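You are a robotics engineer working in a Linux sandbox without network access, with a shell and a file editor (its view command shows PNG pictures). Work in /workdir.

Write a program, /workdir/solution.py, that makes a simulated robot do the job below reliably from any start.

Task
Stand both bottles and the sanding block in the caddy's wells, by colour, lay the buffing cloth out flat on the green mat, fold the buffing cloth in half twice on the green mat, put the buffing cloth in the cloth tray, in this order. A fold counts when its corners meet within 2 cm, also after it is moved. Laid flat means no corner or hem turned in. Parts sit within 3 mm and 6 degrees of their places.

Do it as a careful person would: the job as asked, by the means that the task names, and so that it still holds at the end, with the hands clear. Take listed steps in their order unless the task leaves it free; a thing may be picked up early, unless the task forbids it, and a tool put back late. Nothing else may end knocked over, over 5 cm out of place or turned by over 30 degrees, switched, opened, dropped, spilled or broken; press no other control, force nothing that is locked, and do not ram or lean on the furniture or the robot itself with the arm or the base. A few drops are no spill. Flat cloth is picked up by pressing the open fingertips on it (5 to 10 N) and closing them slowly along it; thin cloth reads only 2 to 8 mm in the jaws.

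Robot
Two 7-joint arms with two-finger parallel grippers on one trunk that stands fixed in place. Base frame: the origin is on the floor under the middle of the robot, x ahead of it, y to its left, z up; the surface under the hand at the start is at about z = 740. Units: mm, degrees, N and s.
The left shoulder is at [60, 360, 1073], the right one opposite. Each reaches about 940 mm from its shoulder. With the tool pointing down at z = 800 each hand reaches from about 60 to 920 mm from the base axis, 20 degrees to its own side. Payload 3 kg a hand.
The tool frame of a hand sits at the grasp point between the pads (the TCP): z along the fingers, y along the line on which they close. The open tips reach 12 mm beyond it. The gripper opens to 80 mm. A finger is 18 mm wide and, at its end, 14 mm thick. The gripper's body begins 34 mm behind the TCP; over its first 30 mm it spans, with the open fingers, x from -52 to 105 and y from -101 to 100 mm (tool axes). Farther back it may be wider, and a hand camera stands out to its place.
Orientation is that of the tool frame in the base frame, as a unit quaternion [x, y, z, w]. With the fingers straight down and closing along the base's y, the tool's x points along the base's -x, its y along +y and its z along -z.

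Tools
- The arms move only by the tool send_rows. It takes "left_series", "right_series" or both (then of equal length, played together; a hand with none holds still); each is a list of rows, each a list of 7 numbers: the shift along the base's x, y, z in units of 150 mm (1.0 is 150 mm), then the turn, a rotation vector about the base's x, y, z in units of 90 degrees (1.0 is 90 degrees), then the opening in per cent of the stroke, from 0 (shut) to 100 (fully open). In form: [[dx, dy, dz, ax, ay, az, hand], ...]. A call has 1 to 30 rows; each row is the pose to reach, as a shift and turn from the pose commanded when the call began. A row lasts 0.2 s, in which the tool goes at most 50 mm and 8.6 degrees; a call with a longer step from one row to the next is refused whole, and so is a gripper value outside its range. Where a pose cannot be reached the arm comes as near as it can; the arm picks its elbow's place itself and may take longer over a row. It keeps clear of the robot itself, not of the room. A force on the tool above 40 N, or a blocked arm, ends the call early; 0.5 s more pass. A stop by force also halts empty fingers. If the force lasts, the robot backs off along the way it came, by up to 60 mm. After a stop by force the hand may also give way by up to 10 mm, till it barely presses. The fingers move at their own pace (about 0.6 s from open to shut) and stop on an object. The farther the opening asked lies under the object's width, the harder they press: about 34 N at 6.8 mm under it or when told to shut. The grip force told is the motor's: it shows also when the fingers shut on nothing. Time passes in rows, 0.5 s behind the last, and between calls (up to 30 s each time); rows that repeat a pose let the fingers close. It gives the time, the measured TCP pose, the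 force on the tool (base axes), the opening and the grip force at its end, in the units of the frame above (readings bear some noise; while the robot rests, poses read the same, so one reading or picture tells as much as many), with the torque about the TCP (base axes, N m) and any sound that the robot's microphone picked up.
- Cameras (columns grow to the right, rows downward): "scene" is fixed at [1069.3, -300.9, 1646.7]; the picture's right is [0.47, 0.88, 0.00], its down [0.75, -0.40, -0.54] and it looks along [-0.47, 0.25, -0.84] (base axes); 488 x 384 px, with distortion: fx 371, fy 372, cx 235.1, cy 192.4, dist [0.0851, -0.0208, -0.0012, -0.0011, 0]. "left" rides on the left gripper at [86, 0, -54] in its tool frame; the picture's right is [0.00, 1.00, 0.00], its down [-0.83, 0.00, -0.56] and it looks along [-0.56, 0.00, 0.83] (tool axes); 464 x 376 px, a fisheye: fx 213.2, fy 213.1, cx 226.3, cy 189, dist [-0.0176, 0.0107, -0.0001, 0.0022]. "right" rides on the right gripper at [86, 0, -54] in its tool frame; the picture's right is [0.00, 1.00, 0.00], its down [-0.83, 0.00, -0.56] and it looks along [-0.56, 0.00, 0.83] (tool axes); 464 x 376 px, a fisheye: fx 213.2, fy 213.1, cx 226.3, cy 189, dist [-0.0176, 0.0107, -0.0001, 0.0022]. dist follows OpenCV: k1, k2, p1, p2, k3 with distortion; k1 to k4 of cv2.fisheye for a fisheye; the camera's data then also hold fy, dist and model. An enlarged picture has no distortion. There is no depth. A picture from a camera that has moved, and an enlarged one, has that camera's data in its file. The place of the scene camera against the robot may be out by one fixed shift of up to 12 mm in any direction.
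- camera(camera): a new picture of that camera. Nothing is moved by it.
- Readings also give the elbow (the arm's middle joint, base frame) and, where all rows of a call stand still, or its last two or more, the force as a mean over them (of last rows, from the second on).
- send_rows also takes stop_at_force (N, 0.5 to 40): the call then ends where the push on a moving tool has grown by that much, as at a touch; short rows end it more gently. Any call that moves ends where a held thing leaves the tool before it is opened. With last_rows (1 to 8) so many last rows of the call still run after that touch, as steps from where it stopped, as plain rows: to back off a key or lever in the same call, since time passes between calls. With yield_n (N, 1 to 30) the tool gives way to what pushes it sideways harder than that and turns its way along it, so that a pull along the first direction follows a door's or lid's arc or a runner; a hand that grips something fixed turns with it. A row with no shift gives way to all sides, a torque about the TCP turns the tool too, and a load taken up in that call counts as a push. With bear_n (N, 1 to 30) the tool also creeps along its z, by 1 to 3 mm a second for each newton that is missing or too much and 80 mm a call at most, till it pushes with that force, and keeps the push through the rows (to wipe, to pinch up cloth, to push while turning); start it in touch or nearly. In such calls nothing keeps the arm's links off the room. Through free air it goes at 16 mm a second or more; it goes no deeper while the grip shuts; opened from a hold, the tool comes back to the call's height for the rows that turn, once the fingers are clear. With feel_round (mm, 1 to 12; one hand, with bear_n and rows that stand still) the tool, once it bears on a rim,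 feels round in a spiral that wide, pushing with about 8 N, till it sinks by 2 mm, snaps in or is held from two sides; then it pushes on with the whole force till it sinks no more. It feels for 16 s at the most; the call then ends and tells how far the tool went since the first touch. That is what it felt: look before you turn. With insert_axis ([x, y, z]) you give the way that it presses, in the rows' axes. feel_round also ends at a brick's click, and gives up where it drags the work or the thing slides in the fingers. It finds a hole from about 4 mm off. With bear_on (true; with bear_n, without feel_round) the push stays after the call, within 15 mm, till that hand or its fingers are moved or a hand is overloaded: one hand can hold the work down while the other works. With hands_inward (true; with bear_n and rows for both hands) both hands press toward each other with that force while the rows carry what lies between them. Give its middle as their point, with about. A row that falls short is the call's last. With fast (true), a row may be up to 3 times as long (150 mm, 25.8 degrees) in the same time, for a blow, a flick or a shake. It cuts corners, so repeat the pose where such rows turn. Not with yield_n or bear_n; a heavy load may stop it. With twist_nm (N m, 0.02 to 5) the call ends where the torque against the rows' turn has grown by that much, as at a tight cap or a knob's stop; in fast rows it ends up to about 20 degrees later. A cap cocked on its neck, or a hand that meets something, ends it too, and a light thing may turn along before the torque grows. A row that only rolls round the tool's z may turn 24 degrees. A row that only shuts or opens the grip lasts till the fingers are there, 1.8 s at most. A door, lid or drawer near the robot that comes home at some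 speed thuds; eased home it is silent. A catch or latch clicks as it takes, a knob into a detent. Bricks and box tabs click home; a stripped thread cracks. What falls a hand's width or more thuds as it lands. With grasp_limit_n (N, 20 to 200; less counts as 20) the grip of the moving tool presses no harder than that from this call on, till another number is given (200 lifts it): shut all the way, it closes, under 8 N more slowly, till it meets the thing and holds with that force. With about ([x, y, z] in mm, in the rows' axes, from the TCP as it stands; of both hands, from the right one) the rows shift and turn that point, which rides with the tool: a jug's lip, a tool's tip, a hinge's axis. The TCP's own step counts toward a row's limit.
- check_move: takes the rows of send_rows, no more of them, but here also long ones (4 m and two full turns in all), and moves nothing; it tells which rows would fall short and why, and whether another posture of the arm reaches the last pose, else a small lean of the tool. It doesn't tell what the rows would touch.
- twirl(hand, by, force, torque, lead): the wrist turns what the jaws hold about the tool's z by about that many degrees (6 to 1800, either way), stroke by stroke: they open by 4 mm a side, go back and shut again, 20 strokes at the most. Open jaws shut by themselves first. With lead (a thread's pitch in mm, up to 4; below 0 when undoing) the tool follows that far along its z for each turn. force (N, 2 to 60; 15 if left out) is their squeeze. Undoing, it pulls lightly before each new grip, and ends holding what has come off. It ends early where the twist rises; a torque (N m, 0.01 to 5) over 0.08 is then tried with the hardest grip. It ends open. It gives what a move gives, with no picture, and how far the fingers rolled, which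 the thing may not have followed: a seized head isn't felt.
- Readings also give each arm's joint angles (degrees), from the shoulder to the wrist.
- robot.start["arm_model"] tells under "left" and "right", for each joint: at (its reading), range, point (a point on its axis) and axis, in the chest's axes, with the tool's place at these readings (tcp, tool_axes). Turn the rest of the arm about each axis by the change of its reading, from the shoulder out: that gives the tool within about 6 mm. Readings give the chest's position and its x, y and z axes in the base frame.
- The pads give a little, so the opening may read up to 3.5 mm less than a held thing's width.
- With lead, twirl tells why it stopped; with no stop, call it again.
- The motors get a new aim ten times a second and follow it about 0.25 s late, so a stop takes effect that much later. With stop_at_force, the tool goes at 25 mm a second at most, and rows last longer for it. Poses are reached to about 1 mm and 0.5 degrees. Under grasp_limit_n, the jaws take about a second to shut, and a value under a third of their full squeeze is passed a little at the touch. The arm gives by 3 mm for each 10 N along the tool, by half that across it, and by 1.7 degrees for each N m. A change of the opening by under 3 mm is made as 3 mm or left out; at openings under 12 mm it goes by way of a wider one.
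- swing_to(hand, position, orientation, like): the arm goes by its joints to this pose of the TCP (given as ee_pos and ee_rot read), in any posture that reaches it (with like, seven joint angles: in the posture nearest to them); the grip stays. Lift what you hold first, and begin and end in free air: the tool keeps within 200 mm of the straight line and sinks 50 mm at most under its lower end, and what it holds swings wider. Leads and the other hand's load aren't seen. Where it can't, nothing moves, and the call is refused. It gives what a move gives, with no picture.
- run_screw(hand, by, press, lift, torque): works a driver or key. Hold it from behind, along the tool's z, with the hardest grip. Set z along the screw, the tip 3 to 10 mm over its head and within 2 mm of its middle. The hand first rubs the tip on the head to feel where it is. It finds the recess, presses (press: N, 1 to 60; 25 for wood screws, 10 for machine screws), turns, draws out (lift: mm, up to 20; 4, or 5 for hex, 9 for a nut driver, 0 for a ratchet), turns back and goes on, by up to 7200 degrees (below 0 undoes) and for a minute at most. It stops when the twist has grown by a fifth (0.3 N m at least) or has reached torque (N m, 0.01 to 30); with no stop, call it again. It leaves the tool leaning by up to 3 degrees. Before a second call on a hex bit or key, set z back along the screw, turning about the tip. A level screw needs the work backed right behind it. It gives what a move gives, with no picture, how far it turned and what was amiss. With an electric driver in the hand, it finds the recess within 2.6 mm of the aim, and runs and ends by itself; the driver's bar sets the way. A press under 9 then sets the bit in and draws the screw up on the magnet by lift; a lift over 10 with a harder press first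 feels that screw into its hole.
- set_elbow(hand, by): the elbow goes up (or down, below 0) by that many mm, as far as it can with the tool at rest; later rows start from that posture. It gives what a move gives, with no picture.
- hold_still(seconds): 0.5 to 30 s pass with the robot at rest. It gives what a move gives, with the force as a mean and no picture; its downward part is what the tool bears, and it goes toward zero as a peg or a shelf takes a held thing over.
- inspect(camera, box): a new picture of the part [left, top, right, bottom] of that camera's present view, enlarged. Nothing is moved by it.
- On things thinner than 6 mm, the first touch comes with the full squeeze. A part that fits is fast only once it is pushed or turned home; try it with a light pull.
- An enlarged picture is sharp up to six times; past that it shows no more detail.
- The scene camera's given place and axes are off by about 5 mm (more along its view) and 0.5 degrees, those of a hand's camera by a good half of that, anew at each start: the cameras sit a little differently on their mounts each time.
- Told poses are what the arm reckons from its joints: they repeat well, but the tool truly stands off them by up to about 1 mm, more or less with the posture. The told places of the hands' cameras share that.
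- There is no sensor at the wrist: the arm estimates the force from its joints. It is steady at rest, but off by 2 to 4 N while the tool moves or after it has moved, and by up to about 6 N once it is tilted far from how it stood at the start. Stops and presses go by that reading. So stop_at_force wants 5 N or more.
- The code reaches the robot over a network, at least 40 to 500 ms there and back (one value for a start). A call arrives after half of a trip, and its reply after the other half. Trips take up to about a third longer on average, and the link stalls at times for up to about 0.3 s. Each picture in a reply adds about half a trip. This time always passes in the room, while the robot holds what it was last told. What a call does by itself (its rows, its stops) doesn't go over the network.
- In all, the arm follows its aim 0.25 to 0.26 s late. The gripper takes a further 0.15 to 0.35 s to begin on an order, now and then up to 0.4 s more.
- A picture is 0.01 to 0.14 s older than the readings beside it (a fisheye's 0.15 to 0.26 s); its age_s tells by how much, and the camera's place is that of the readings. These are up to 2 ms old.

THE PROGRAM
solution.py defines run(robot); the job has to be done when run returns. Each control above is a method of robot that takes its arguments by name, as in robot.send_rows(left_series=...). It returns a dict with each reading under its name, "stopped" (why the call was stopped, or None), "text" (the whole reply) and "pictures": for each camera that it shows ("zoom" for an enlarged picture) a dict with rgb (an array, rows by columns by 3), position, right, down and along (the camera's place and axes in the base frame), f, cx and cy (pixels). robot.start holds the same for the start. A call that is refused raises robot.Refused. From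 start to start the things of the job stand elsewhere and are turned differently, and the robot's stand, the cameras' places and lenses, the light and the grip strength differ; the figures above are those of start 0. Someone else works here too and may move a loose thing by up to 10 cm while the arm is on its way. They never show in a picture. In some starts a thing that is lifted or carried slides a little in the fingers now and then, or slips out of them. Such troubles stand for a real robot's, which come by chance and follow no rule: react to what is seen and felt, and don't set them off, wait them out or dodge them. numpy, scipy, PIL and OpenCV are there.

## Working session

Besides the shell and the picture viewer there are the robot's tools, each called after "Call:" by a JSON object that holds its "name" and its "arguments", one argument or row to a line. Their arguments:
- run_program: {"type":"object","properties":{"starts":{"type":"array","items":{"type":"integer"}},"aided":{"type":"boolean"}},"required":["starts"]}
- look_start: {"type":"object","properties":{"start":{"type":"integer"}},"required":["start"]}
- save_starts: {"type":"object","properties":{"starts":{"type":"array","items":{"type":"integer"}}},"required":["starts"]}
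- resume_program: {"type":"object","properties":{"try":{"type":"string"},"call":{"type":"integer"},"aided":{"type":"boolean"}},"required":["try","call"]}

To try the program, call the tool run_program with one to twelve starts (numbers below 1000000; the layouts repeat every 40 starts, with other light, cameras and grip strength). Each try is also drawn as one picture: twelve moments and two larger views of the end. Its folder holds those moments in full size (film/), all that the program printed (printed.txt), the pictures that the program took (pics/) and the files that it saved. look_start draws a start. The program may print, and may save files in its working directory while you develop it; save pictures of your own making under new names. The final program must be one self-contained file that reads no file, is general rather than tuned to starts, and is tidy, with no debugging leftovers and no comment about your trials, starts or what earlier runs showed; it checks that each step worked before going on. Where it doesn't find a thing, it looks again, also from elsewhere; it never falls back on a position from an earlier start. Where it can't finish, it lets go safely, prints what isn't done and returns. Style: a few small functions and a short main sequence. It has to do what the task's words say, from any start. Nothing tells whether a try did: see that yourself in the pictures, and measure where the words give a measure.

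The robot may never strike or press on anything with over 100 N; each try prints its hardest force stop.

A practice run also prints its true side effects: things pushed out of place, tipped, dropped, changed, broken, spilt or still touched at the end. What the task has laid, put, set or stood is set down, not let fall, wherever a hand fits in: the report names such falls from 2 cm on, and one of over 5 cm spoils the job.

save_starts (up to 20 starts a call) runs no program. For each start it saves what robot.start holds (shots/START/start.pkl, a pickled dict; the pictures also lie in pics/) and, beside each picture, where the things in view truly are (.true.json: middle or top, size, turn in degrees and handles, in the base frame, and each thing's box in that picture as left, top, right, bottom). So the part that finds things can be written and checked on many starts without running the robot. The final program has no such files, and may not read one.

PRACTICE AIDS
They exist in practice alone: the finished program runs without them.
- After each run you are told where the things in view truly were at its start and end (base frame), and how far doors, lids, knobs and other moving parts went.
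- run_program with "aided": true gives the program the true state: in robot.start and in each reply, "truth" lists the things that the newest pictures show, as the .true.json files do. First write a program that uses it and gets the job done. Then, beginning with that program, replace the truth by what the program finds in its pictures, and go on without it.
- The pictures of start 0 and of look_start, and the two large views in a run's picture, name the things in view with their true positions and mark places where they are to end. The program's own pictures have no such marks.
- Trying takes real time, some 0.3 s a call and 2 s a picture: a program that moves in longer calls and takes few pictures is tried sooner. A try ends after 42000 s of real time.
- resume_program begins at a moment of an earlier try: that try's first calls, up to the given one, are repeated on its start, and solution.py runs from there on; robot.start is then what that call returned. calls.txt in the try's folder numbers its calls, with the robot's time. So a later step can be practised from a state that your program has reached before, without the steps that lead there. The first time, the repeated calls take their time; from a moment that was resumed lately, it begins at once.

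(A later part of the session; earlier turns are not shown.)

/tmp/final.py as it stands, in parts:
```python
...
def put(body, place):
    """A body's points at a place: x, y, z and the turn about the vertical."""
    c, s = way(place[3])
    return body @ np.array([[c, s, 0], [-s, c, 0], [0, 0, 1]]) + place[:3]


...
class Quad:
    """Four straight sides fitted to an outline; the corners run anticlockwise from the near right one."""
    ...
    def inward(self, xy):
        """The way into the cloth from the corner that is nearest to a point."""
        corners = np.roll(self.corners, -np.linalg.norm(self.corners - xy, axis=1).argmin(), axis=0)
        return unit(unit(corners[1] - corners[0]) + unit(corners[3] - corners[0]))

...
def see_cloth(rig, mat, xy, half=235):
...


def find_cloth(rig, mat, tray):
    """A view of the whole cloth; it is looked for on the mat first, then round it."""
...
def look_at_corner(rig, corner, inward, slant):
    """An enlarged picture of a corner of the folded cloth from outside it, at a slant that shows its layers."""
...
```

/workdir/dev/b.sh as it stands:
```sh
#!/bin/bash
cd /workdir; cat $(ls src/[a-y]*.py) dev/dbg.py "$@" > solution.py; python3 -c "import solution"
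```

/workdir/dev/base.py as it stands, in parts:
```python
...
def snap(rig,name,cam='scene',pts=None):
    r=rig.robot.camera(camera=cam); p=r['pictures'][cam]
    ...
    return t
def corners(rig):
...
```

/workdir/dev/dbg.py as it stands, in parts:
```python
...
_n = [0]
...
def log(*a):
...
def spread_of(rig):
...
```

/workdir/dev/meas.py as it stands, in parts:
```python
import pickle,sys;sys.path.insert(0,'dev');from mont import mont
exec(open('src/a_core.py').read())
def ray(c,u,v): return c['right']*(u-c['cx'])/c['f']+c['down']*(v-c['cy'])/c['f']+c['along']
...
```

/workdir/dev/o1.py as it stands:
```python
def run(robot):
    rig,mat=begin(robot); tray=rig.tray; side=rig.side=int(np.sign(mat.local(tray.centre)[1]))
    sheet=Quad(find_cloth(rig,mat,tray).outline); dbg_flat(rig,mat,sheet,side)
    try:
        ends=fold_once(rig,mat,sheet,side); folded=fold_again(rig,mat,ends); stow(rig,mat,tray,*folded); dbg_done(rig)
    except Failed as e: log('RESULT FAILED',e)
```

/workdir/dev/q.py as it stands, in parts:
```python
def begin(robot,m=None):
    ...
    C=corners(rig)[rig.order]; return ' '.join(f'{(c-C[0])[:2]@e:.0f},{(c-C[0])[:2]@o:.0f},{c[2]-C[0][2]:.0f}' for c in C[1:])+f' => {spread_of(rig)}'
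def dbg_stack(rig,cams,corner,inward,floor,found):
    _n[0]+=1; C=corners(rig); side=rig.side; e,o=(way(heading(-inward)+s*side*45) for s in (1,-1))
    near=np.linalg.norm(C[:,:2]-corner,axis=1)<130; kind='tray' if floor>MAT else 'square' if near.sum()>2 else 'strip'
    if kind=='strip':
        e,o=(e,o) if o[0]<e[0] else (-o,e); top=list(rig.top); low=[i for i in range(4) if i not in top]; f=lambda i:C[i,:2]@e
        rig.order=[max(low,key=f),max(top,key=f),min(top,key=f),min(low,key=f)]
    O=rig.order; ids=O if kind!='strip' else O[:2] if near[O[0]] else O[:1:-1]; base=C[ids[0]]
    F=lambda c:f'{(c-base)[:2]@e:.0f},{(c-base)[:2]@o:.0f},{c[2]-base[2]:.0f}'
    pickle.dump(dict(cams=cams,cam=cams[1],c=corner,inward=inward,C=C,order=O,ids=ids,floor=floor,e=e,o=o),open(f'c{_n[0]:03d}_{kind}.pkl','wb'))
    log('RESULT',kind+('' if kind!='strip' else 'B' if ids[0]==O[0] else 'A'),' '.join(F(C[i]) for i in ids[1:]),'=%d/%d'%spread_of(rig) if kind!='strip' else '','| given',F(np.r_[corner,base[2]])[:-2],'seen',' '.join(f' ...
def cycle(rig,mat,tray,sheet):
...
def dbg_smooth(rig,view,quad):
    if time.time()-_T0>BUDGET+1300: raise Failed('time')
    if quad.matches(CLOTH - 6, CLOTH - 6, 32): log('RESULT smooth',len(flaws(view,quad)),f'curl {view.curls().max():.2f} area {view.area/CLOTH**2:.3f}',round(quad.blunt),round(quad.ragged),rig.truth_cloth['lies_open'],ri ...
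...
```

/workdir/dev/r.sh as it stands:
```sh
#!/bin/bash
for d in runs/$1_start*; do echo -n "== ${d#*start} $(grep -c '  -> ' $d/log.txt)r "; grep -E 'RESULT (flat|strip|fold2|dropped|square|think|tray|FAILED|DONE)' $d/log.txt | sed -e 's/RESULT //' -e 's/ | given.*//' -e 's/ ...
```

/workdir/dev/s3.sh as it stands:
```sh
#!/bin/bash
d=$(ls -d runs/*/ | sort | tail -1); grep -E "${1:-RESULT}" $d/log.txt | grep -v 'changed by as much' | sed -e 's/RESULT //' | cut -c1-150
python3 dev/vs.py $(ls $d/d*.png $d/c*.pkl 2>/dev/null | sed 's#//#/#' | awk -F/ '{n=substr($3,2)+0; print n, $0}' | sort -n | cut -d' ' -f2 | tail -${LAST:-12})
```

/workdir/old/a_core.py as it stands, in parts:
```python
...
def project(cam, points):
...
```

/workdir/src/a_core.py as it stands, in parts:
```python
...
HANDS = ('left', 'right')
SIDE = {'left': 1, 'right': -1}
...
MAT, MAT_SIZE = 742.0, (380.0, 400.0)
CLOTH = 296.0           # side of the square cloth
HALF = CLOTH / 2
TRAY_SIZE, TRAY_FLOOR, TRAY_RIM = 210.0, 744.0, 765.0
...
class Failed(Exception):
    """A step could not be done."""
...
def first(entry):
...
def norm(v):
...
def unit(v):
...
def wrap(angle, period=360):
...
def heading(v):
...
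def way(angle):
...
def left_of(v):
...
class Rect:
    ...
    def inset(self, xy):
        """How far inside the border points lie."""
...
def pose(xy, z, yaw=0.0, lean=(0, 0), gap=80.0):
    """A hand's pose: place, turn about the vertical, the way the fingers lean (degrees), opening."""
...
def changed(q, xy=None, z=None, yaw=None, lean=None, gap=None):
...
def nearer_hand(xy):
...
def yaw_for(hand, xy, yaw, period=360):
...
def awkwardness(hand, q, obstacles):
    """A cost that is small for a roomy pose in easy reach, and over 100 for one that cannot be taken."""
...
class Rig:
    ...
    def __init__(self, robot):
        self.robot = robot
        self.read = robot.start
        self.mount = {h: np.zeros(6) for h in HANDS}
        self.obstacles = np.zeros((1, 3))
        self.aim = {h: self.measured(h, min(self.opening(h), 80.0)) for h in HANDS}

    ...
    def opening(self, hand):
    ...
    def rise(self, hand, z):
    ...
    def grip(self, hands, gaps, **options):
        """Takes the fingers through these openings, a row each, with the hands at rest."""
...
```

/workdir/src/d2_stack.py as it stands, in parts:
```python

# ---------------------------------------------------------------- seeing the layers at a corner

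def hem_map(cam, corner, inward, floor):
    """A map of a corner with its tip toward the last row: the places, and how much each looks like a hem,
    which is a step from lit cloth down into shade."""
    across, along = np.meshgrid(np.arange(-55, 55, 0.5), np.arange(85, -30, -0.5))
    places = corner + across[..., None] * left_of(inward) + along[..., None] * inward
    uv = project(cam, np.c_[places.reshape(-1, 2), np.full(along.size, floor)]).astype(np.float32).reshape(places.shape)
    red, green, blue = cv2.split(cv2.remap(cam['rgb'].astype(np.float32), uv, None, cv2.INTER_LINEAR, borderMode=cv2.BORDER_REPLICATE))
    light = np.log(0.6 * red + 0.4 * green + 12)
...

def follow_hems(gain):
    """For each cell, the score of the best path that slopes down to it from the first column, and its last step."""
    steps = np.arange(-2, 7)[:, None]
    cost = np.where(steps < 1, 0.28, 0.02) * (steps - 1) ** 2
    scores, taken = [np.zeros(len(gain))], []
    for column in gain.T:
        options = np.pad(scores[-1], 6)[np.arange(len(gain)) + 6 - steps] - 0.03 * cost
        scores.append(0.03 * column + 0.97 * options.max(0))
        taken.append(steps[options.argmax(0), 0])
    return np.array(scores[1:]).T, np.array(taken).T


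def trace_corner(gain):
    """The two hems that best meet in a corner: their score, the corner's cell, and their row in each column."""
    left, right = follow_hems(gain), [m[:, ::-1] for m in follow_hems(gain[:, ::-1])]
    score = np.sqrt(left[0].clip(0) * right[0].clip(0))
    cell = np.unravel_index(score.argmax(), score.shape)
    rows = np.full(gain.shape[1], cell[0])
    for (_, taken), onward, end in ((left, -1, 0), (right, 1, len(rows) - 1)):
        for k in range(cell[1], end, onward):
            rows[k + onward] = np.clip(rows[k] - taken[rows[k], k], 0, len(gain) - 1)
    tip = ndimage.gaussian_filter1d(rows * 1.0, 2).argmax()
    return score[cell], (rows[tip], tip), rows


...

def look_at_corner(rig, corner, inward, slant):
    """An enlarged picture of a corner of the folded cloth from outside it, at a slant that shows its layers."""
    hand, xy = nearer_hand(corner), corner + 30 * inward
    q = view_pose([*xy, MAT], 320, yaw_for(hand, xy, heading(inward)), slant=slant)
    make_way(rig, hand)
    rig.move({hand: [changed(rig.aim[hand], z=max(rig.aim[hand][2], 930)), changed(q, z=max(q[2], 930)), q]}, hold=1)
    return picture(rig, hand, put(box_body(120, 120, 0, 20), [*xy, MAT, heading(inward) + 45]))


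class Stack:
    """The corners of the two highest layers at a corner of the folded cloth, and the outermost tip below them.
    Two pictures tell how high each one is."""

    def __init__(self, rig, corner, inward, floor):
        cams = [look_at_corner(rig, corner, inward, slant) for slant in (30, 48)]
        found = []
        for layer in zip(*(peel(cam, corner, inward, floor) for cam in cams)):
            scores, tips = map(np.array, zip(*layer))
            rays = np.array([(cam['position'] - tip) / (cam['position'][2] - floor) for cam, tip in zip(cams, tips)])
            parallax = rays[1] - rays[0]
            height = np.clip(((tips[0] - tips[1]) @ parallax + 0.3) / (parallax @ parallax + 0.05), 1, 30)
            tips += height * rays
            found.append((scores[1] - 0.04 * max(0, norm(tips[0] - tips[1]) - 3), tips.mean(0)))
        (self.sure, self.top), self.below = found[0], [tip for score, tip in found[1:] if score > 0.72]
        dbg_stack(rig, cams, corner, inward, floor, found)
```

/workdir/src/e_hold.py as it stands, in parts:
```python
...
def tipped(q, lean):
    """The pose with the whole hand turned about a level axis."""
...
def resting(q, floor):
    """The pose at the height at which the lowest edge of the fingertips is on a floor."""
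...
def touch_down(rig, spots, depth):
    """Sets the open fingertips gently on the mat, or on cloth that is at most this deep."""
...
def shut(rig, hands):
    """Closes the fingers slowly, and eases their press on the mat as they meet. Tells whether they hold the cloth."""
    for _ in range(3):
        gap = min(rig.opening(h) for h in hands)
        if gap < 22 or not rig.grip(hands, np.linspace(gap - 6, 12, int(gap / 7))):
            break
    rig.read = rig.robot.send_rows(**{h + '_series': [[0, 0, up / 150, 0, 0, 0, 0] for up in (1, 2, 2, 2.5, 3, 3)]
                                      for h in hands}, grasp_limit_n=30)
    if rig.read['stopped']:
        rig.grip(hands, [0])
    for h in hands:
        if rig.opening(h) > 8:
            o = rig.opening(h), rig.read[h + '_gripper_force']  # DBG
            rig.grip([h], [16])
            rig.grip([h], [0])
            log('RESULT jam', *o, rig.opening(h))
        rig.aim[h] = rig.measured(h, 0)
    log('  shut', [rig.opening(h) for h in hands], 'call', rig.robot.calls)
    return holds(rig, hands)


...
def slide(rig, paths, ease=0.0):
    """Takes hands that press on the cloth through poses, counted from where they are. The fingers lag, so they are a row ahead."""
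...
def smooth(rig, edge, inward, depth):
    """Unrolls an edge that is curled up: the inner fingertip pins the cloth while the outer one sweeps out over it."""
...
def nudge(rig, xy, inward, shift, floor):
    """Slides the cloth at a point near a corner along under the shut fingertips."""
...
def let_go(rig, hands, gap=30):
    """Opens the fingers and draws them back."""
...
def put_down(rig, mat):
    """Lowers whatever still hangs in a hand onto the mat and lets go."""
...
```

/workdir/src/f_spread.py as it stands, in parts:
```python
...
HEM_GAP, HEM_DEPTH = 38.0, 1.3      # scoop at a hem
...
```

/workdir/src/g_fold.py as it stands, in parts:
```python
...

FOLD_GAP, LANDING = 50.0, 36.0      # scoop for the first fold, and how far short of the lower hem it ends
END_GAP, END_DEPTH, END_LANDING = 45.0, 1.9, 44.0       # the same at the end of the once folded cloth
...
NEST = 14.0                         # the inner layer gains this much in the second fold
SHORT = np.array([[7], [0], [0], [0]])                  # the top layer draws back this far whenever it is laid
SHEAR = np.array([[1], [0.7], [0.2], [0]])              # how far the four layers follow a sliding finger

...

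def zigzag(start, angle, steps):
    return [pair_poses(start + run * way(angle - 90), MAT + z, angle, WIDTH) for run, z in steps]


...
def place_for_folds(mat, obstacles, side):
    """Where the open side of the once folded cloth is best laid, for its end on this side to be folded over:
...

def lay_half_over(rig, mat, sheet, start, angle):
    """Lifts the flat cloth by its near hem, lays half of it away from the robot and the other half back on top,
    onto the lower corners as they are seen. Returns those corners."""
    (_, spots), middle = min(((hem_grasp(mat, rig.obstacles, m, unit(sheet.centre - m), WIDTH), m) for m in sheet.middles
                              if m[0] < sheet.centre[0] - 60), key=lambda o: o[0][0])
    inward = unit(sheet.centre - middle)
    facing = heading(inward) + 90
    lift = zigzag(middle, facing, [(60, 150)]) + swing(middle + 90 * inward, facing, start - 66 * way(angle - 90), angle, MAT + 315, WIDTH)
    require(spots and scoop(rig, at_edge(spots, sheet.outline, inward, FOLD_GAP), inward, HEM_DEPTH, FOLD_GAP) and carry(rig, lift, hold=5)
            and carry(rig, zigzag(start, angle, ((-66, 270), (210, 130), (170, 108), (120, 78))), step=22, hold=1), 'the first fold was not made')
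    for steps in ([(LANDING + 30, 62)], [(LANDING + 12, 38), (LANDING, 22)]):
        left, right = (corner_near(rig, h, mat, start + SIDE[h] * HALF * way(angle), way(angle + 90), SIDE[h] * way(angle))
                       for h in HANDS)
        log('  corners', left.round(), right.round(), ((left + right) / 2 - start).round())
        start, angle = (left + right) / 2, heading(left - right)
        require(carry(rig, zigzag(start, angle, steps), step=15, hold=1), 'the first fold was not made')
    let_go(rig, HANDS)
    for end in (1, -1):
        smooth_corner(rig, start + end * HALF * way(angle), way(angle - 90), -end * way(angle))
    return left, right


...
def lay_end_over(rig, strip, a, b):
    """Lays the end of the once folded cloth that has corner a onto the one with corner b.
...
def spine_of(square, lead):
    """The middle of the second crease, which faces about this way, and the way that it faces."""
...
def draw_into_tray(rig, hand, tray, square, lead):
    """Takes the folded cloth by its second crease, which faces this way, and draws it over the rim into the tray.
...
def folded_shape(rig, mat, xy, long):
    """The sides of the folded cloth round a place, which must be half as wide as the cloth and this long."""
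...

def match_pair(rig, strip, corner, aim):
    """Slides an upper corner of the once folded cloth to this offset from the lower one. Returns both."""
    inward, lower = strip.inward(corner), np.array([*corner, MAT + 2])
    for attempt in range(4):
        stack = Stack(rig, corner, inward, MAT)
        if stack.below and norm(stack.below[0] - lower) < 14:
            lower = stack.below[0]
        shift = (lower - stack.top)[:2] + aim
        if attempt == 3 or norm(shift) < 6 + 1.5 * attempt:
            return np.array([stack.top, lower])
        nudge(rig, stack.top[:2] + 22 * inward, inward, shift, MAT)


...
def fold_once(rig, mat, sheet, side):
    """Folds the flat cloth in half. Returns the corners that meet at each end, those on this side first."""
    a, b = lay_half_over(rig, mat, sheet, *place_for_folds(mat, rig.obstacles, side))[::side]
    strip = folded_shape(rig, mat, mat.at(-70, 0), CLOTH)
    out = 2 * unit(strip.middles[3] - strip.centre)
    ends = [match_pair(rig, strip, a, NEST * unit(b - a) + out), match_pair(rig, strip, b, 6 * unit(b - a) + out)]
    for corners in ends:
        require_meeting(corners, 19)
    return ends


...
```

```bash
cd /workdir; cat dev/n0.py | head -30; cat > dev/w1.py <<'E'
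def uncurl(rig, tip, inward, reach, least, tilt0=-1.0):
    def sweep(hand, turn, tilt):
        q = pose(xy, 0, yaw_for(hand, xy, heading(inward) + turn), tilt * left_of(inward))
        at = lambda gap,t=-2.3: resting(tipped(changed(q, xy=xy - gap / 2 * inward, gap=gap), t * inward), MAT)
        cost = max(awkwardness(hand, at(g), rig.obstacles) for g in (12,35,60)) + abs(tilt) + 5 * (hand != nearer_hand(xy))
        return cost, hand, at
    xy = tip + reach * inward
    cost, hand, at = min(itertools.starmap(sweep, itertools.product(HANDS, (90, -90), (0, 15, -15, 30, -30))), key=first)
    if cost > 140: return 'far'
    o=None
    if touch_down(rig, {hand: at(12,tilt0)}, 5):
        slide(rig, {hand: [at(g,tilt0) for g in np.linspace(12, reach-7, 6)]})
        if SNAP: snap(rig,hand,'u',40)
        slide(rig, {hand: [at(g,tilt0) for g in np.linspace(reach-7, least, 7)]}); o=rig.opening(hand)
        if SNAP: snap(rig,hand,'u',40)
        slide(rig, {hand: [at(g,tilt0) for g in np.linspace(least, reach+10, 9)]})
    rig.rise(hand, MAT + 70)
    return o
SNAP=True
def zs(rig): rig.robot.camera(camera='scene'); return corners(rig)
def run(robot):
    rig,mat=begin(robot); view=find_cloth(rig,mat,rig.tray); quad=Quad(view.outline)
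    for k,(reach,least) in enumerate(((42,8),(34,4),(50,4),(42,4))):
        C=zs(rig); c=C[k]; inw=quad.inward(c[:2])
        o=uncurl(rig,c[:2]-0.3*(c[2]-743)*inw,inw,reach,least); D=zs(rig)
        _n[0]+=1; cv2.imwrite(f'd{_n[0]:02d}_u.png',look_at_corner(rig,c[:2],inw,48)['rgb'][::-1,::-1,::-1])
        print(reach,least,o,'z',round(c[2]-743),'->',round(D[k,2]-743),'in',round((D[k]-c)[:2]@inw))
E
dev/b.sh dev/q.py dev/w1.py
```

```text
def side_pic(rig,hand,xy,name='v',w=200,h=70,z0=0):
    _n[0]+=1; cv2.imwrite(f'd{_n[0]:02d}_{name}.png',picture(rig,hand,put(box_body(w,w,z0,h),[*xy,MAT,0]))['rgb'][::-1,::-1,::-1])
def setup(robot):
    rig,mat=begin(robot); side=rig.side=int(np.sign(mat.local(rig.tray.centre)[1]))
    strip=folded_shape(rig,mat,mat.at(-70,0),CLOTH); a,b=strip.corners[[3,0]][::side]; C=corners(rig)
    e=unit(b-a); ia=np.argsort(C[:,:2]@e); top,sec=ia[:2]; bot=[i for i in ia[2:] if (i-top)%2][0]; th=[i for i in ia[2:] if i!=bot][0]
    rig.order=[bot,th,sec,top]; rig.top=[th,sec]
    return rig,mat,strip,C[top,:2],C[bot,:2]
def watch_from(rig,eye,xy,d,dist=300,slant=64):
    v=view_pose([*xy,MAT],dist,yaw_for(eye,xy,heading(d)),slant=slant); rig.move({eye:[changed(v,z=1000),v]})
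def watch_from(rig,eye,xy,d,dist=330,slant=44,lean=22):
    v=view_pose([*xy,MAT],dist,yaw_for(eye,xy,heading(d)),lean*d,slant); rig.move({eye:[changed(v,z=1050),v]})
def setup4(robot):
    """a twice folded cloth: order by height is not safe, so give it by ORDER"""
    rig,mat=begin(robot); rig.side=int(np.sign(mat.local(rig.tray.centre)[1])); return rig,mat
def show(rig,name):
    rig.robot.camera(camera='scene'); log('RESULT',name,corners(rig).round().astype(int).tolist(),spread_of(rig),rig.truth_cloth['lies_open'],rig.truth_cloth['top_z'],round(time.time()-_T0))
def press(rig,xy,yaw,secs=0,n=8):
    h=nearer_hand(xy); q=resting(pose(xy,0,yaw_for(h,xy,yaw,180),gap=0),MAT); make_way(rig,h)
    rig.move({h:[changed(rig.aim[h],z=max(rig.aim[h][2],850)),changed(q,z=850),changed(q,z=q[2]+10)]},step=30); rig.move({h:[changed(q,z=q[2])]},step=1.2,stop_at_force=n)
    if secs: rig.read=rig.robot.hold_still(seconds=secs)
    rig.rise(h,850)
```

Call:
{"name": "resume_program", "arguments": {
  "try": "156_start0",
  "call": 161,
  "aided": true
}}

```text
start 0: the program ran to its end; ended at 496 s after 64 calls; force stops 1, the hardest at 62 N; side effects: none; picture: runs/177_start0/film.png
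truly, at the start (base frame, mm): polish bottle middle [852.0, -316.0, 790.0], turned -155.0 degrees; sealant bottle middle [525.0, -319.0, 786.0], turned 58.0 degrees; sanding block middle [676.0, -437.0, 763.0], turned -91.0 degrees; buffing cloth middle [568.0, 45.0, 763.0], its own corners [[608.0, -19.0, 743.0], [663.0, 52.0, 767.0], [519.0, 28.0, 743.0], [504.0, -41.0, 753.0]], 22% lying open; green mat top [609.0, -15.0, 742.0], turned 90.0 degrees; cloth tray top [691.0, 353.0, 744.0], turned 73.0 degrees; polishing caddy middle [680.0, -285.0, 754.0], turned -180.0 degrees; red plug middle [583.0, -530.0, 746.0], turned 90.0 degrees; right lamp cluster middle [485.0, -601.0, 804.0], turned 90.0 degrees; red plug middle [583.0, -580.0, 746.0], turned 90.0 degrees; red test lead middle [702.0, -555.0, 742.0]; cloth tray middle [691.0, 353.0, 752.0], turned 73.0 degrees; blue plug middle [583.0, -630.0, 746.0], turned 90.0 degrees; blue plug middle [583.0, -680.0, 746.0], turned 90.0 degrees
truly, at the end (base frame, mm): polish bottle middle [742.0, -285.0, 798.0], turned -51.0 degrees; sealant bottle middle [684.0, -285.0, 794.0], turned 30.0 degrees; sanding block middle [623.0, -286.0, 771.0], turned 1.0 degrees; buffing cloth middle [618.0, -21.0, 744.0], its own corners [[465.0, 122.0, 743.0], [485.0, -170.0, 743.0], [771.0, -155.0, 746.0], [752.0, 119.0, 743.0]], 95% lying open; green mat top [609.0, -15.0, 742.0], turned 90.0 degrees; cloth tray top [691.0, 353.0, 744.0], turned 73.0 degrees; cloth tray middle [691.0, 353.0, 752.0], turned 73.0 degrees; right lamp cluster middle [485.0, -601.0, 804.0], turned 90.0 degrees
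42 8 7.8 z 0 -> 0 in -1
34 4 4.2 z 1 -> 0 in 5
50 4 4.2 z 0 -> 5 in -23
42 4 3.2 z 0 -> 0 in 6
```

```bash
cd /workdir; rm -f dev/m1.png; N=230 COLS=6 dev/s3.sh _u
```

```text
d01_u call 13 [16.7, 78.1] [[481.0, 107.0, 756.0], [440.0, -420.0, 1191.0]] [[455, 132, 743], [464, -161, 744], [750, -144, 743], [748, 130, 743]]
d02_u call 15 [7.8, 78.1] [[491.0, 97.0, 756.0], [440.0, -420.0, 1191.0]] [[457, 131, 743], [464, -161, 744], [750, -144, 743], [748, 130, 743]]
d04_u call 27 [27.4, 78.1] [[480.0, -146.0, 756.0], [440.0, -420.0, 1191.0]] [[455, 133, 743], [463, -162, 743], [750, -144, 743], [748, 130, 743]]
d05_u call 29 [4.2, 78.1] [[485.0, -140.0, 756.0], [440.0, -420.0, 1191.0]] [[455, 133, 743], [476, -152, 743], [750, -144, 743], [748, 130, 743]]
d07_u call 42 [79.6, 42.9] [[441.0, 419.0, 1190.0], [729.0, -121.0, 756.0]] [[457, 129, 743], [477, -164, 743], [765, -145, 744], [750, 129, 743]]
d08_u call 44 [79.6, 4.2] [[441.0, 419.0, 1190.0], [719.0, -112.0, 757.0]] [[465, 122, 743], [485, -170, 743], [741, -120, 744], [756, 122, 743]]
d10_u call 57 [35.0, 79.8] [[742.0, 103.0, 756.0], [441.0, -420.0, 1190.0]] [[465, 122, 743], [485, -170, 743], [770, -157, 748], [759, 123, 743]]
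d11_u call 59 [3.2, 79.8] [[732.0, 95.0, 756.0], [441.0, -420.0, 1190.0]] [[465, 122, 743], [485, -170, 743], [771, -155, 746], [740, 105, 743]]
```

View /workdir/dev/m1.png

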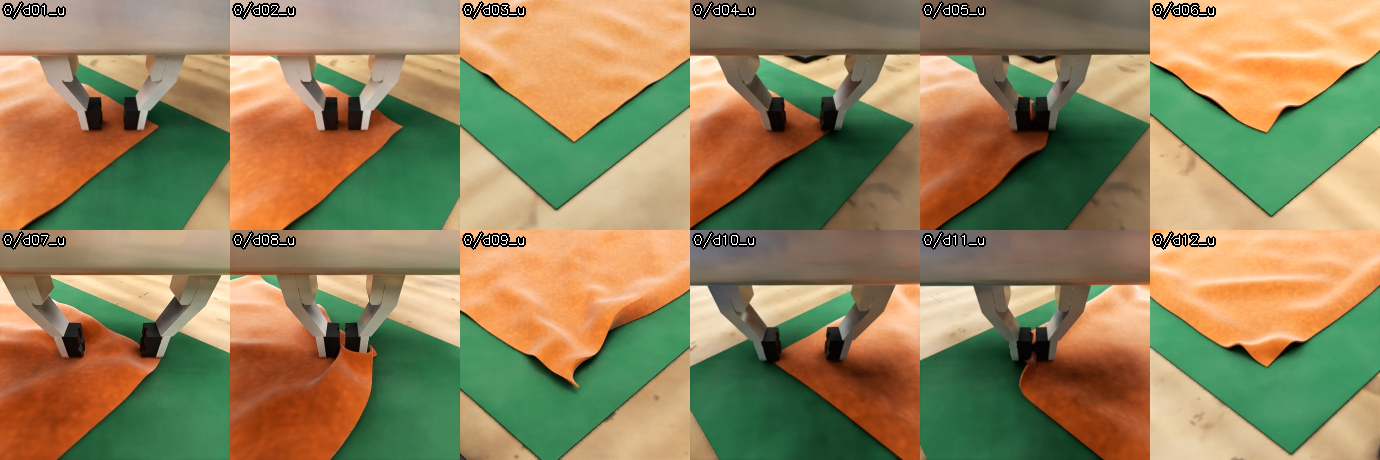

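```bash
cd /workdir; rm -f dev/m1.png; N=300 COLS=4 python3 dev/vs.py $(for r in 172_start15 170_start19 172_start13 172_start9; do ls runs/$r/d*_shut.png runs/$r/d*_up.png; done); grep -B22 'RESULT fold2' runs/172_start15/log.txt | grep -E 'level|shut|pressed' | cut -c1-120;  grep -B22 'RESULT fold2' runs/170_start19/log.txt | grep -E 'level|shut|pressed' | cut -c1-120
```

```text
  pressed [(0.2, 8.4, 0.37), (-0.4, 4.3, 0.26)]
  level left 1.22
  level left 0.99
  level left 0.88
  level left 0.59
  level left -0.16
  level right -1.46
  level right -0.75
  level right -0.28
  shut [10.0] call 265
  shut [3.2] call 268
d23_shut call 269 [10.0, 3.2] [[644.0, 159.0, 792.0], [558.0, 167.0, 758.0]] [[539, 171, 748], [582, -110, 744], [582, -
RESULT shut 3,1,1 -281,-15,5 -287,-18,1
  pressed [(0.1, 8.1, 0.25), (0.2, 6.8, 0.04)]
  level left 0.64
  level left 0.63
  level left -0.06
  level right -0.12
  shut [11.3] call 385
  shut [2.7] call 388
d32_shut call 389 [11.3, 2.7] [[554.0, 136.0, 794.0], [467.0, 151.0, 763.0]] [[464, -122, 746], [454, 167, 747], [437, 1
RESULT shut -2,-12,-1 -284,-3,10 -288,-21,1
```

View /workdir/dev/m1.png

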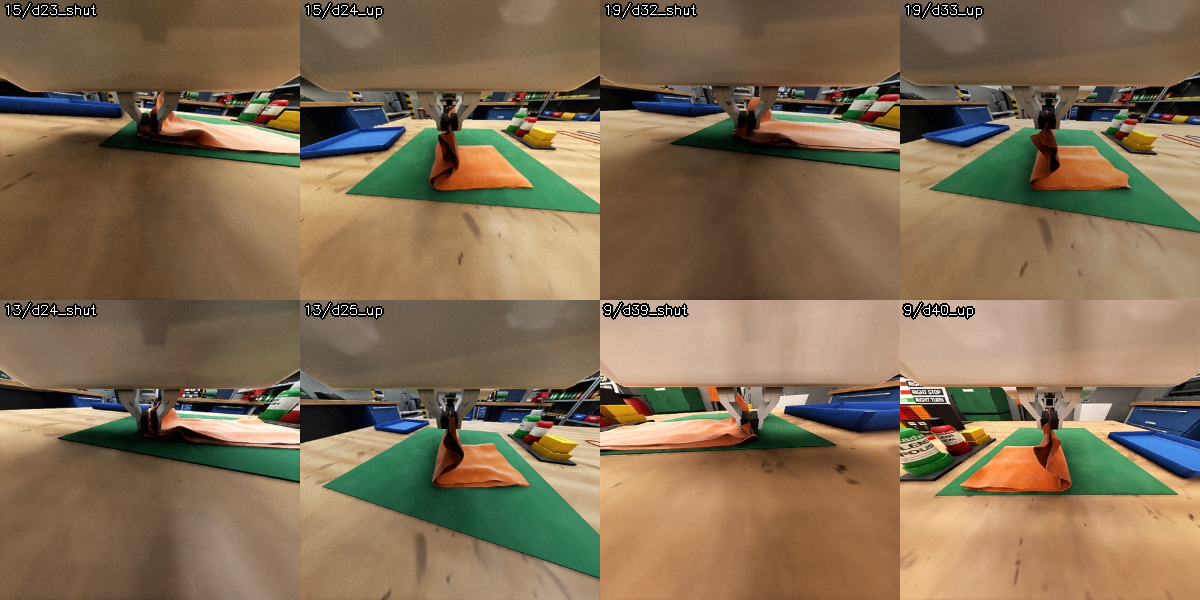

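```bash
cd /workdir; python3 - <<'E'
import sys; sys.path.insert(0,'dev'); from ed import *
s=open('src/d2_stack.py').read()
follow=s[s.index('def follow_hems'):s.index('def trace_corner')]; look=s[s.index('def look_at_corner'):s.index('class Stack')]
open('src/d2_stack.py','w').write('''

# ---------------------------------------------------------------- seeing the layers at a corner

ACROSS, OUT = np.arange(-55, 55, 0.5), np.arange(-85, 30, 0.5)[:, None]     # columns and rows of a corner's map
RANDOM = np.random.default_rng(0)


'''+follow+'''def trace_corner(hems, weight):
    """The innermost two hems that meet in a corner: how well they do so, and how far out they lie in each column."""
    passed = ndimage.shift(np.cumsum(np.clip(2 * hems - 0.6, 0, 1), axis=0), (5, 0), order=0)
    gain = weight * hems * (0.6 + 0.4 * np.exp(-passed / 1.5))
    left, right = follow_hems(gain), [m[:, ::-1] for m in follow_hems(gain[:, ::-1])]
    score = np.sqrt(left[0].clip(0) * right[0].clip(0))
    cell = np.unravel_index(score.argmax(), score.shape)
    rows = np.full(gain.shape[1], cell[0])
    for (_, taken), onward, end in ((left, -1, 0), (right, 1, len(rows) - 1)):
        for k in range(cell[1], end, onward):
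            rows[k + onward] = np.clip(rows[k] - taken[rows[k], k], 0, len(gain) - 1)
    return score[cell], ndimage.gaussian_filter1d(OUT[rows, 0], 2)


class CornerView:
    """A slanting picture of a corner, laid onto the floor: the hem of the top layer, which is a step from lit cloth
    down into shade, and the rim of all layers. In a steeper picture that hem lies a little farther out."""

    def __init__(self, cam, origin, axes, flatter=None):
        self.eye = (cam['position'] - origin) @ axes.T
        places = origin + ACROSS[:, None] * axes[0] + OUT[..., None] * axes[1]
        uv = project(cam, places.reshape(-1, 3)).astype(np.float32).reshape(len(OUT), -1, 2)
        red, green, blue = cv2.split(cv2.remap(cam['rgb'].astype(np.float32), uv, None, cv2.INTER_LINEAR,
                                               borderMode=cv2.BORDER_REPLICATE))
        light = np.log(0.6 * red + 0.4 * green + 12)
        light -= cv2.GaussianBlur(light, (0, 0), 4) / 2
        down, aside = (ndimage.gaussian_filter(light, 0.8, order) for order in ((1, 0), (0, 1)))
        steps = np.hypot(1.4 * down, aside) * (down < 0.3 * np.abs(aside))
        steps *= ndimage.maximum_filter1d((red > 1.22 * green) & (red > 1.5 * blue), 7, axis=0)
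        gain, weight = (40 * (OUT > flatter.hem - 3), np.interp(OUT - flatter.hem, (4, 28), (1, 0))) if flatter else (25, 1)
        self.neat, self.hem = trace_corner(np.clip(gain * steps - 0.3, 0, 1), weight)
        bare = (cv2.GaussianBlur(red - np.maximum(green, blue), (0, 0), 0.8) < 0) & (OUT > self.hem - 3)
        self.rim = np.where(bare.any(0), OUT[bare.argmax(0), 0], 1000)

    def seeming(self, points):
        """Where points above the floor show in the map."""
        return self.eye[:2] + (points[..., :2] - self.eye[:2]) * self.eye[2] / (self.eye[2] - points[..., 2:])

    def misfit(self, lower):
        """How badly each guess at the corners below the top layer explains the rim."""
        columns, tips = np.flatnonzero(np.abs(ACROSS - np.clip(lower[..., 0].mean(), -40, 40)) < 28)[::4], self.seeming(lower)
        rim = np.maximum((tips[..., 1:] - np.abs(ACROSS[columns] - tips[..., :1])).max(1), self.hem[columns]) + 0.8
        return np.log1p((rim - self.rim[columns]) ** 2 / 4).mean(1)


'''+look+'''class Stack:
    """A corner of the cloth as two pictures show it, which tell where the tip of its top layer is and how high."""

    def __init__(self, rig, corner, inward, floor):
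        self.origin, self.axes = np.array([*corner, floor]), np.array([[*left_of(inward), 0], [*-inward, 0], [0, 0, 1]])
        cams = [look_at_corner(rig, corner, inward, slant) for slant in (30, 48)]
        flat = CornerView(cams[1], self.origin, self.axes)
        steep = CornerView(cams[0], self.origin, self.axes, flat)
        hem = np.c_[ACROSS, steep.hem, 0 * ACROSS]
        rays = hem + (steep.eye - hem) * np.arange(2, 35, 0.5)[:, None, None] / steep.eye[2]
        seen = flat.seeming(rays)
        hem = rays[np.abs(seen[..., 1] - np.interp(seen[..., 0], ACROSS, flat.hem)).argmin(0), range(len(hem))] - [0, 0, 2]
        self.tip = hem[ndimage.gaussian_filter1d(hem @ [0, 1, 0.2], 5).argmax()]
        self.views, self.neat, self.top = (flat, steep), flat.neat, self.origin + self.tip @ self.axes
        self.dbg = cams  # DBG

    def sift(self, guesses, shear):
        """Takes many guesses at the corners of all layers, the top one first. Moves that one to where it is seen,
        and the others by these shares along with it; keeps the guesses that fit the pictures."""
        local = (guesses - self.origin) @ self.axes.T
        local += shear * (self.tip - local[:, :1])
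        local[:, 1:, 2] = -np.sort(-RANDOM.uniform(0, self.tip[2] + 3, local[:, 1:, 2].shape))
        local[:, -1, 2] = 1 + RANDOM.exponential(1, len(local))
        weights = np.exp(-5 * sum(view.misfit(local[:, 1:]) for view in self.views))
        return self.origin + RANDOM.choice(local, len(local), p=weights / weights.sum()) @ self.axes


def scattered(guesses, *spreads):
    """Guesses at corners, each moved at random by about its spread; with one spread, they move together."""
    shape = (8000, len(spreads), 1)
    return guesses + RANDOM.normal(size=(*shape[:2], 3)) * np.c_[list(spreads)] * RANDOM.choice([0.8, 0.8, 0.8, 1.8], shape)


def apart(guesses):
    """The widest distance between two corners in each guess."""
    return np.linalg.norm(guesses[:, :, None] - guesses[:, None], axis=3).max((1, 2))
''')
g='src/g_fold.py'; s=open(g).read()
s=s[:s.index('def match_pair')]+'''def match_pairs(rig, strip, corners, aims):
    """Slides the upper corners of the once folded cloth to these offsets from the lower ones.
    Returns guesses at the two corners of each end."""
    ends, unsure = [scattered([*corner, MAT], 0, 5) for corner in corners], {0, 1}
    for attempt, k in itertools.product(range(4), (1, 0)):
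        if k in unsure:
            inward = strip.inward(corners[k])
            stack = Stack(rig, corners[k], inward, MAT)
            ends[k] = stack.sift(scattered(ends[k], 0, 1.5), SHEAR[::3])
            dbg_stack(rig, stack, ends[k])
            shift = (ends[k][:, 1].mean(0) - stack.top)[:2] + aims[k]
            if attempt == 3 or norm(shift) < 5 + 1.5 * attempt:
                require(norm(shift) < 10 + rig.slack and apart(ends[k][..., :2]).mean() < 20, 'the corners of the first fold do not meet')
                unsure.remove(k)
            else:
                nudge(rig, stack.top[:2] + 22 * inward, inward, shift, MAT)
                unsure |= {1 - k} if norm(shift) > 17 else set()
    return ends


def match_stack(rig, square, guesses, floor, limit):
    """Slides the upper layers at the open corner onto the lower ones. Takes and returns guesses at the four corners."""
    shifts = np.mgrid[-30:31:2, -30:31:2, :1].reshape(3, -1).T
    for attempt in range(5):
        corner = guesses[:, 3, :2].mean(0)
        inward = square.inward(corner)
        stack = Stack(rig, corner, inward, floor)
        guesses = stack.sift(scattered(guesses, 0, 3, 2, 1.2), SHEAR)
        dbg_stack(rig, stack, guesses)
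        gap, shift = min(((apart(guesses[:200] + SHEAR * s).mean() + 0.15 * norm(s), s) for s in shifts), key=first)
        if floor == MAT and not attempt and stack.tip[2] > 14:
            smooth(rig, stack.top[:2], inward, END_DEPTH)
        elif attempt == 4 or np.percentile(apart(guesses), 80) < 14 + attempt or gap > apart(guesses[:200]).mean() - 0.7:
            break
        else:
            nudge(rig, stack.top[:2] + 24 * inward, inward, 1.15 * shift[:2] - inward, floor)
    require(stack.neat > 0.92 - 0.015 * (limit - 19 + rig.slack), 'a corner of the cloth is turned in')
    require(np.median(apart(guesses)) < limit + rig.slack / 4, 'the corners of the folded cloth do not meet')
    return guesses


def fold_once(rig, mat, sheet, side):
    """Folds the flat cloth in half. Returns guesses at the corners that meet at each end, those on this side first."""
    a, b = lay_half_over(rig, mat, sheet, side, *place_for_folds(mat, rig.obstacles, side))[::side]
    strip = folded_shape(rig, mat, mat.at(-70, 0), CLOTH)
    out = 2 * unit(strip.middles[3] - strip.centre)
    return match_pairs(rig, strip, (a, b), (NEST * unit(b - a) + out, 2 * unit(b - a) + out))


def fold_again(rig, mat, ends):
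    """Folds the cloth in half once more, its first end onto the other.
    Returns its sides, the way that the new crease faces, and guesses at the corners."""
    a, b = (guesses[:, 1, :2].mean(0) for guesses in ends)
    ahead, offset = np.array([*unit(b - a), 0]), 0.8 * (ends[0][:, 0] - ends[0][:, 1])
    guesses = ends[1][:, [1, 1, 0, 1]]
    guesses[:, 1] += offset + np.outer(NEST + 2 - 2 * offset @ ahead, ahead)
    for _ in range(3):
        strip = folded_shape(rig, mat, mat.at(-70, 0), CLOTH)
        if lay_end_over(rig, strip, a, b):
            square = folded_shape(rig, mat, strip.centre + (b - a) / 4, HALF + 5)
            return square, unit(a - b), match_stack(rig, square, scattered(guesses, 0, 7, 2.5, 1), MAT, 20)
        let_go(rig, HANDS)
    raise Failed('the second fold was not made')


def stow(rig, mat, tray, square, lead, guesses):
    """Puts the folded cloth in the tray, and sets its corners right again. The lower ones keep their place against the crease."""
    hand = 'left' if mat.local(tray.centre)[1] > 0 else 'right'
    for _ in range(3):
        square = folded_shape(rig, mat, square.centre, HALF + 5)
        if draw_into_tray(rig, hand, tray, square, lead):
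            stowed = folded_shape(rig, mat, tray.centre, HALF + 5)
            log('RESULT in tray', (tray.local(stowed.centre) * [1, SIDE[hand]]).round(), round(tray.inset(stowed.outline).min()), round(SIDE[hand] * wrap(heading(stowed.middles[0] - stowed.middles[2]) - tray.angle, 90)))
            require(tray.inset(stowed.outline).min() > -6, 'the cloth does not lie in the tray')
            (old, faced), (new, faces) = spine_of(square, lead), spine_of(stowed, SIDE[hand] * tray.axes[1])
            moved = put((guesses + SHORT * [*faced, 0] - [*old, MAT]).reshape(-1, 3),
                        [*(new - 4 * faces), TRAY_FLOOR, heading(faces) - heading(faced)]).reshape(guesses.shape)
            return match_stack(rig, stowed, scattered(scattered(moved, 5), 0, 4, 2, 0), TRAY_FLOOR, 18.5)
        put_down(rig, mat)
    raise Failed('the cloth was not put in the tray')
'''
open(g,'w').write(s)
sub(g,"SHORT = np.array([[7], [0], [0], [0]])                  # the top layer draws back this far whenever it is laid","SHORT = np.array([[10], [3], [0], [0]])                 # how far the four layers draw back on the way to the tray")
sub(g,"[[1], [0.7], [0.2], [0]])  ","[[1], [0.65], [0.25], [0]])")
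sub(g,"50.0, 36.0 ","50.0, 33.0 ")
sub(g,"def lay_half_over(rig, mat, sheet, start, angle):","def lay_half_over(rig, mat, sheet, side, start, angle):")
sub(g,"start, angle = (left + right) / 2, heading(left - right)","start, angle = (left + right) / 2 - side * 6 * way(angle), heading(left - right)")
sub('src/a_core.py',"        self.obstacles = np.zeros((1, 3))\n","        self.obstacles, self.slack = np.zeros((1, 3)), 0\n")
e='src/e_hold.py'
sub(e,'''        if rig.opening(h) > 8:
            o = rig.opening(h), rig.read[h + '_gripper_force']  # DBG
            rig.grip([h], [16])
            rig.grip([h], [0])
            log('RESULT jam', *o, rig.opening(h))
''','')
fn(e,'smooth','''def smooth(rig, edge, inward, depth, reach=70, gaps=(12, 78), tilt=-2.3):
    """Unrolls an edge that is curled up: the inner fingertip pins the cloth this far from it, while the outer one
    sweeps over it through these openings."""
    def sweeps(hand, turn, lean):
        q = pose(xy, 0, yaw_for(hand, xy, heading(inward) + turn), lean * left_of(inward))
        paths = [[resting(tipped(changed(q, xy=xy - gap / 2 * inward, gap=gap), tilt * inward), MAT) for gap in np.linspace(*ends, 10)]
                 for ends in itertools.pairwise(gaps)]
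        cost = max(awkwardness(hand, p, rig.obstacles) for p in paths[-1][::3]) + abs(lean) + 5 * (hand != nearer_hand(xy))
        return cost, hand, paths

    xy = edge + reach * inward
    cost, hand, paths = min(itertools.starmap(sweeps, itertools.product(HANDS, (90, -90), (0, 15, -15, 30, -30))), key=first)
    log('  smooth', hand, edge.round(), round(cost))
    if cost < 140:
        if touch_down(rig, {hand: paths[0][0]}, depth + 3):
            for path in paths:
                slide(rig, {hand: path})
        rig.rise(hand, MAT + 70)
''')
sub(g,"def zigzag(",'''def uncurl(rig, sheet, corner):
    """Bends a corner of the flat cloth down if it curls up: a ridge is raised next to its tip, and drawn out again."""
    inward = sheet.inward(corner)
    for least in (13, 7, 4, 4):
        stack = Stack(rig, corner, inward, MAT)
        dbg_curl(rig, stack)
        if stack.tip[2] < 4.5:
            return
        smooth(rig, stack.top[:2] - 0.3 * stack.tip[2] * inward, inward, HEM_DEPTH, 40, (12, 33, least, 50), -1)


def zigzag(''')
sub(g,'''    a, b = lay_half_over(rig''','''    for corner in sheet.corners:
        uncurl(rig, sheet, corner)
    sheet = Quad(see_cloth(rig, mat, sheet.centre).outline)
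    a, b = lay_half_over(rig''')
q='dev/q.py'
sub(q,"def dbg_stack(rig,cams,corner,inward,floor,found):\n","def dbg_stack(rig,S,G):\n    cams,corner,inward,floor=S.dbg,S.origin[:2],-S.axes[1,:2],S.origin[2]\n")
s=open(q).read(); i=s.index("    log('RESULT',kind+"); j=s.index('\n',i)
s=s[:i]+'''    E=np.linalg.norm(G.mean(0)-C[list(ids)][::-1],axis=1); err=''.join(f' e{n}{v:.0f}' for n,v in zip('tshb' if len(E)>2 else 'tb',E) if v>7)
    log('RESULT',kind+('' if kind!='strip' else 'B' if ids[0]==O[0] else 'A'),' '.join(F(C[i]) for i in ids[1:])+(' =%d/%d~%.0f'%(*spread_of(rig),np.median(apart(G))) if kind!='strip' else '')+(f' n{100*S.neat:.0f}' if S.neat<(0.93 if kind!='strip' else 0.85) else '')+err,'@',rig.robot.calls)'''+s[j:]
s+='''def dbg_curl(rig,S):
    _n[0]+=1; C=corners(rig); k=np.linalg.norm(C-S.origin,axis=1).argmin()
    pickle.dump(dict(cams=S.dbg,c=S.origin[:2],inward=-S.axes[1,:2],C=C,ids=[k],floor=MAT),open(f'k{_n[0]:03d}_flat.pkl','wb'))
    log('RESULT curl',f'{k}:{C[k,2]-MAT:.0f}~{S.tip[2]:.0f}','@',rig.robot.calls)
'''
open(q,'w').write(s)
open('dev/k8.py','w').write('''BUDGET=0
def require(c,p):
    if not c and ('not meet' in p or 'turned in' in p): log('RESULT WOULD',p.split()[-3])
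    elif not c: raise Failed(p)
''')
sub('dev/r.sh',"(flat|strip","(flat|curl|WOULD|strip"); sub('dev/r.sh',"s/strip//;","s/strip//; s/curl //;")
E
sed -i 's/BUDGET+1300/BUDGET+1700/' dev/q.py; dev/b.sh dev/q.py dev/k8.py dev/o1.py
```

```text
(no output)
```

Call:
{"name": "resume_program", "arguments": {
  "try": "156_start0",
  "call": 161,
  "aided": true
}}

```text
start 0: the program ran to its end; ended at 1008 s after 298 calls; force stops 1, the hardest at 45 N; side effects: none; picture: runs/178_start0/film.png
truly, at the start (base frame, mm): polish bottle middle [852.0, -316.0, 790.0], turned -155.0 degrees; sealant bottle middle [525.0, -319.0, 786.0], turned 58.0 degrees; sanding block middle [676.0, -437.0, 763.0], turned -91.0 degrees; buffing cloth middle [568.0, 45.0, 763.0], its own corners [[608.0, -19.0, 743.0], [663.0, 52.0, 767.0], [519.0, 28.0, 743.0], [504.0, -41.0, 753.0]], 22% lying open; green mat top [609.0, -15.0, 742.0], turned 90.0 degrees; cloth tray top [691.0, 353.0, 744.0], turned 73.0 degrees; polishing caddy middle [680.0, -285.0, 754.0], turned -180.0 degrees; red plug middle [583.0, -530.0, 746.0], turned 90.0 degrees; right lamp cluster middle [485.0, -601.0, 804.0], turned 90.0 degrees; red plug middle [583.0, -580.0, 746.0], turned 90.0 degrees; red test lead middle [702.0, -555.0, 742.0]; cloth tray middle [691.0, 353.0, 752.0], turned 73.0 degrees; blue plug middle [583.0, -630.0, 746.0], turned 90.0 degrees; blue plug middle [583.0, -680.0, 746.0], turned 90.0 degrees
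truly, at the end (base frame, mm): polish bottle middle [742.0, -285.0, 798.0], turned -51.0 degrees; sealant bottle middle [684.0, -285.0, 794.0], turned 30.0 degrees; sanding block middle [623.0, -286.0, 771.0], turned 1.0 degrees; buffing cloth middle [699.0, 359.0, 750.0], its own corners [[628.0, 297.0, 753.0], [613.0, 307.0, 747.0], [611.0, 307.0, 746.0], [612.0, 313.0, 758.0]], 25% lying open; green mat top [609.0, -15.0, 742.0], turned 90.0 degrees; cloth tray top [691.0, 353.0, 744.0], turned 73.0 degrees; cloth tray middle [691.0, 353.0, 752.0], turned 73.0 degrees; right lamp cluster middle [485.0, -601.0, 804.0], turned 90.0 degrees
```

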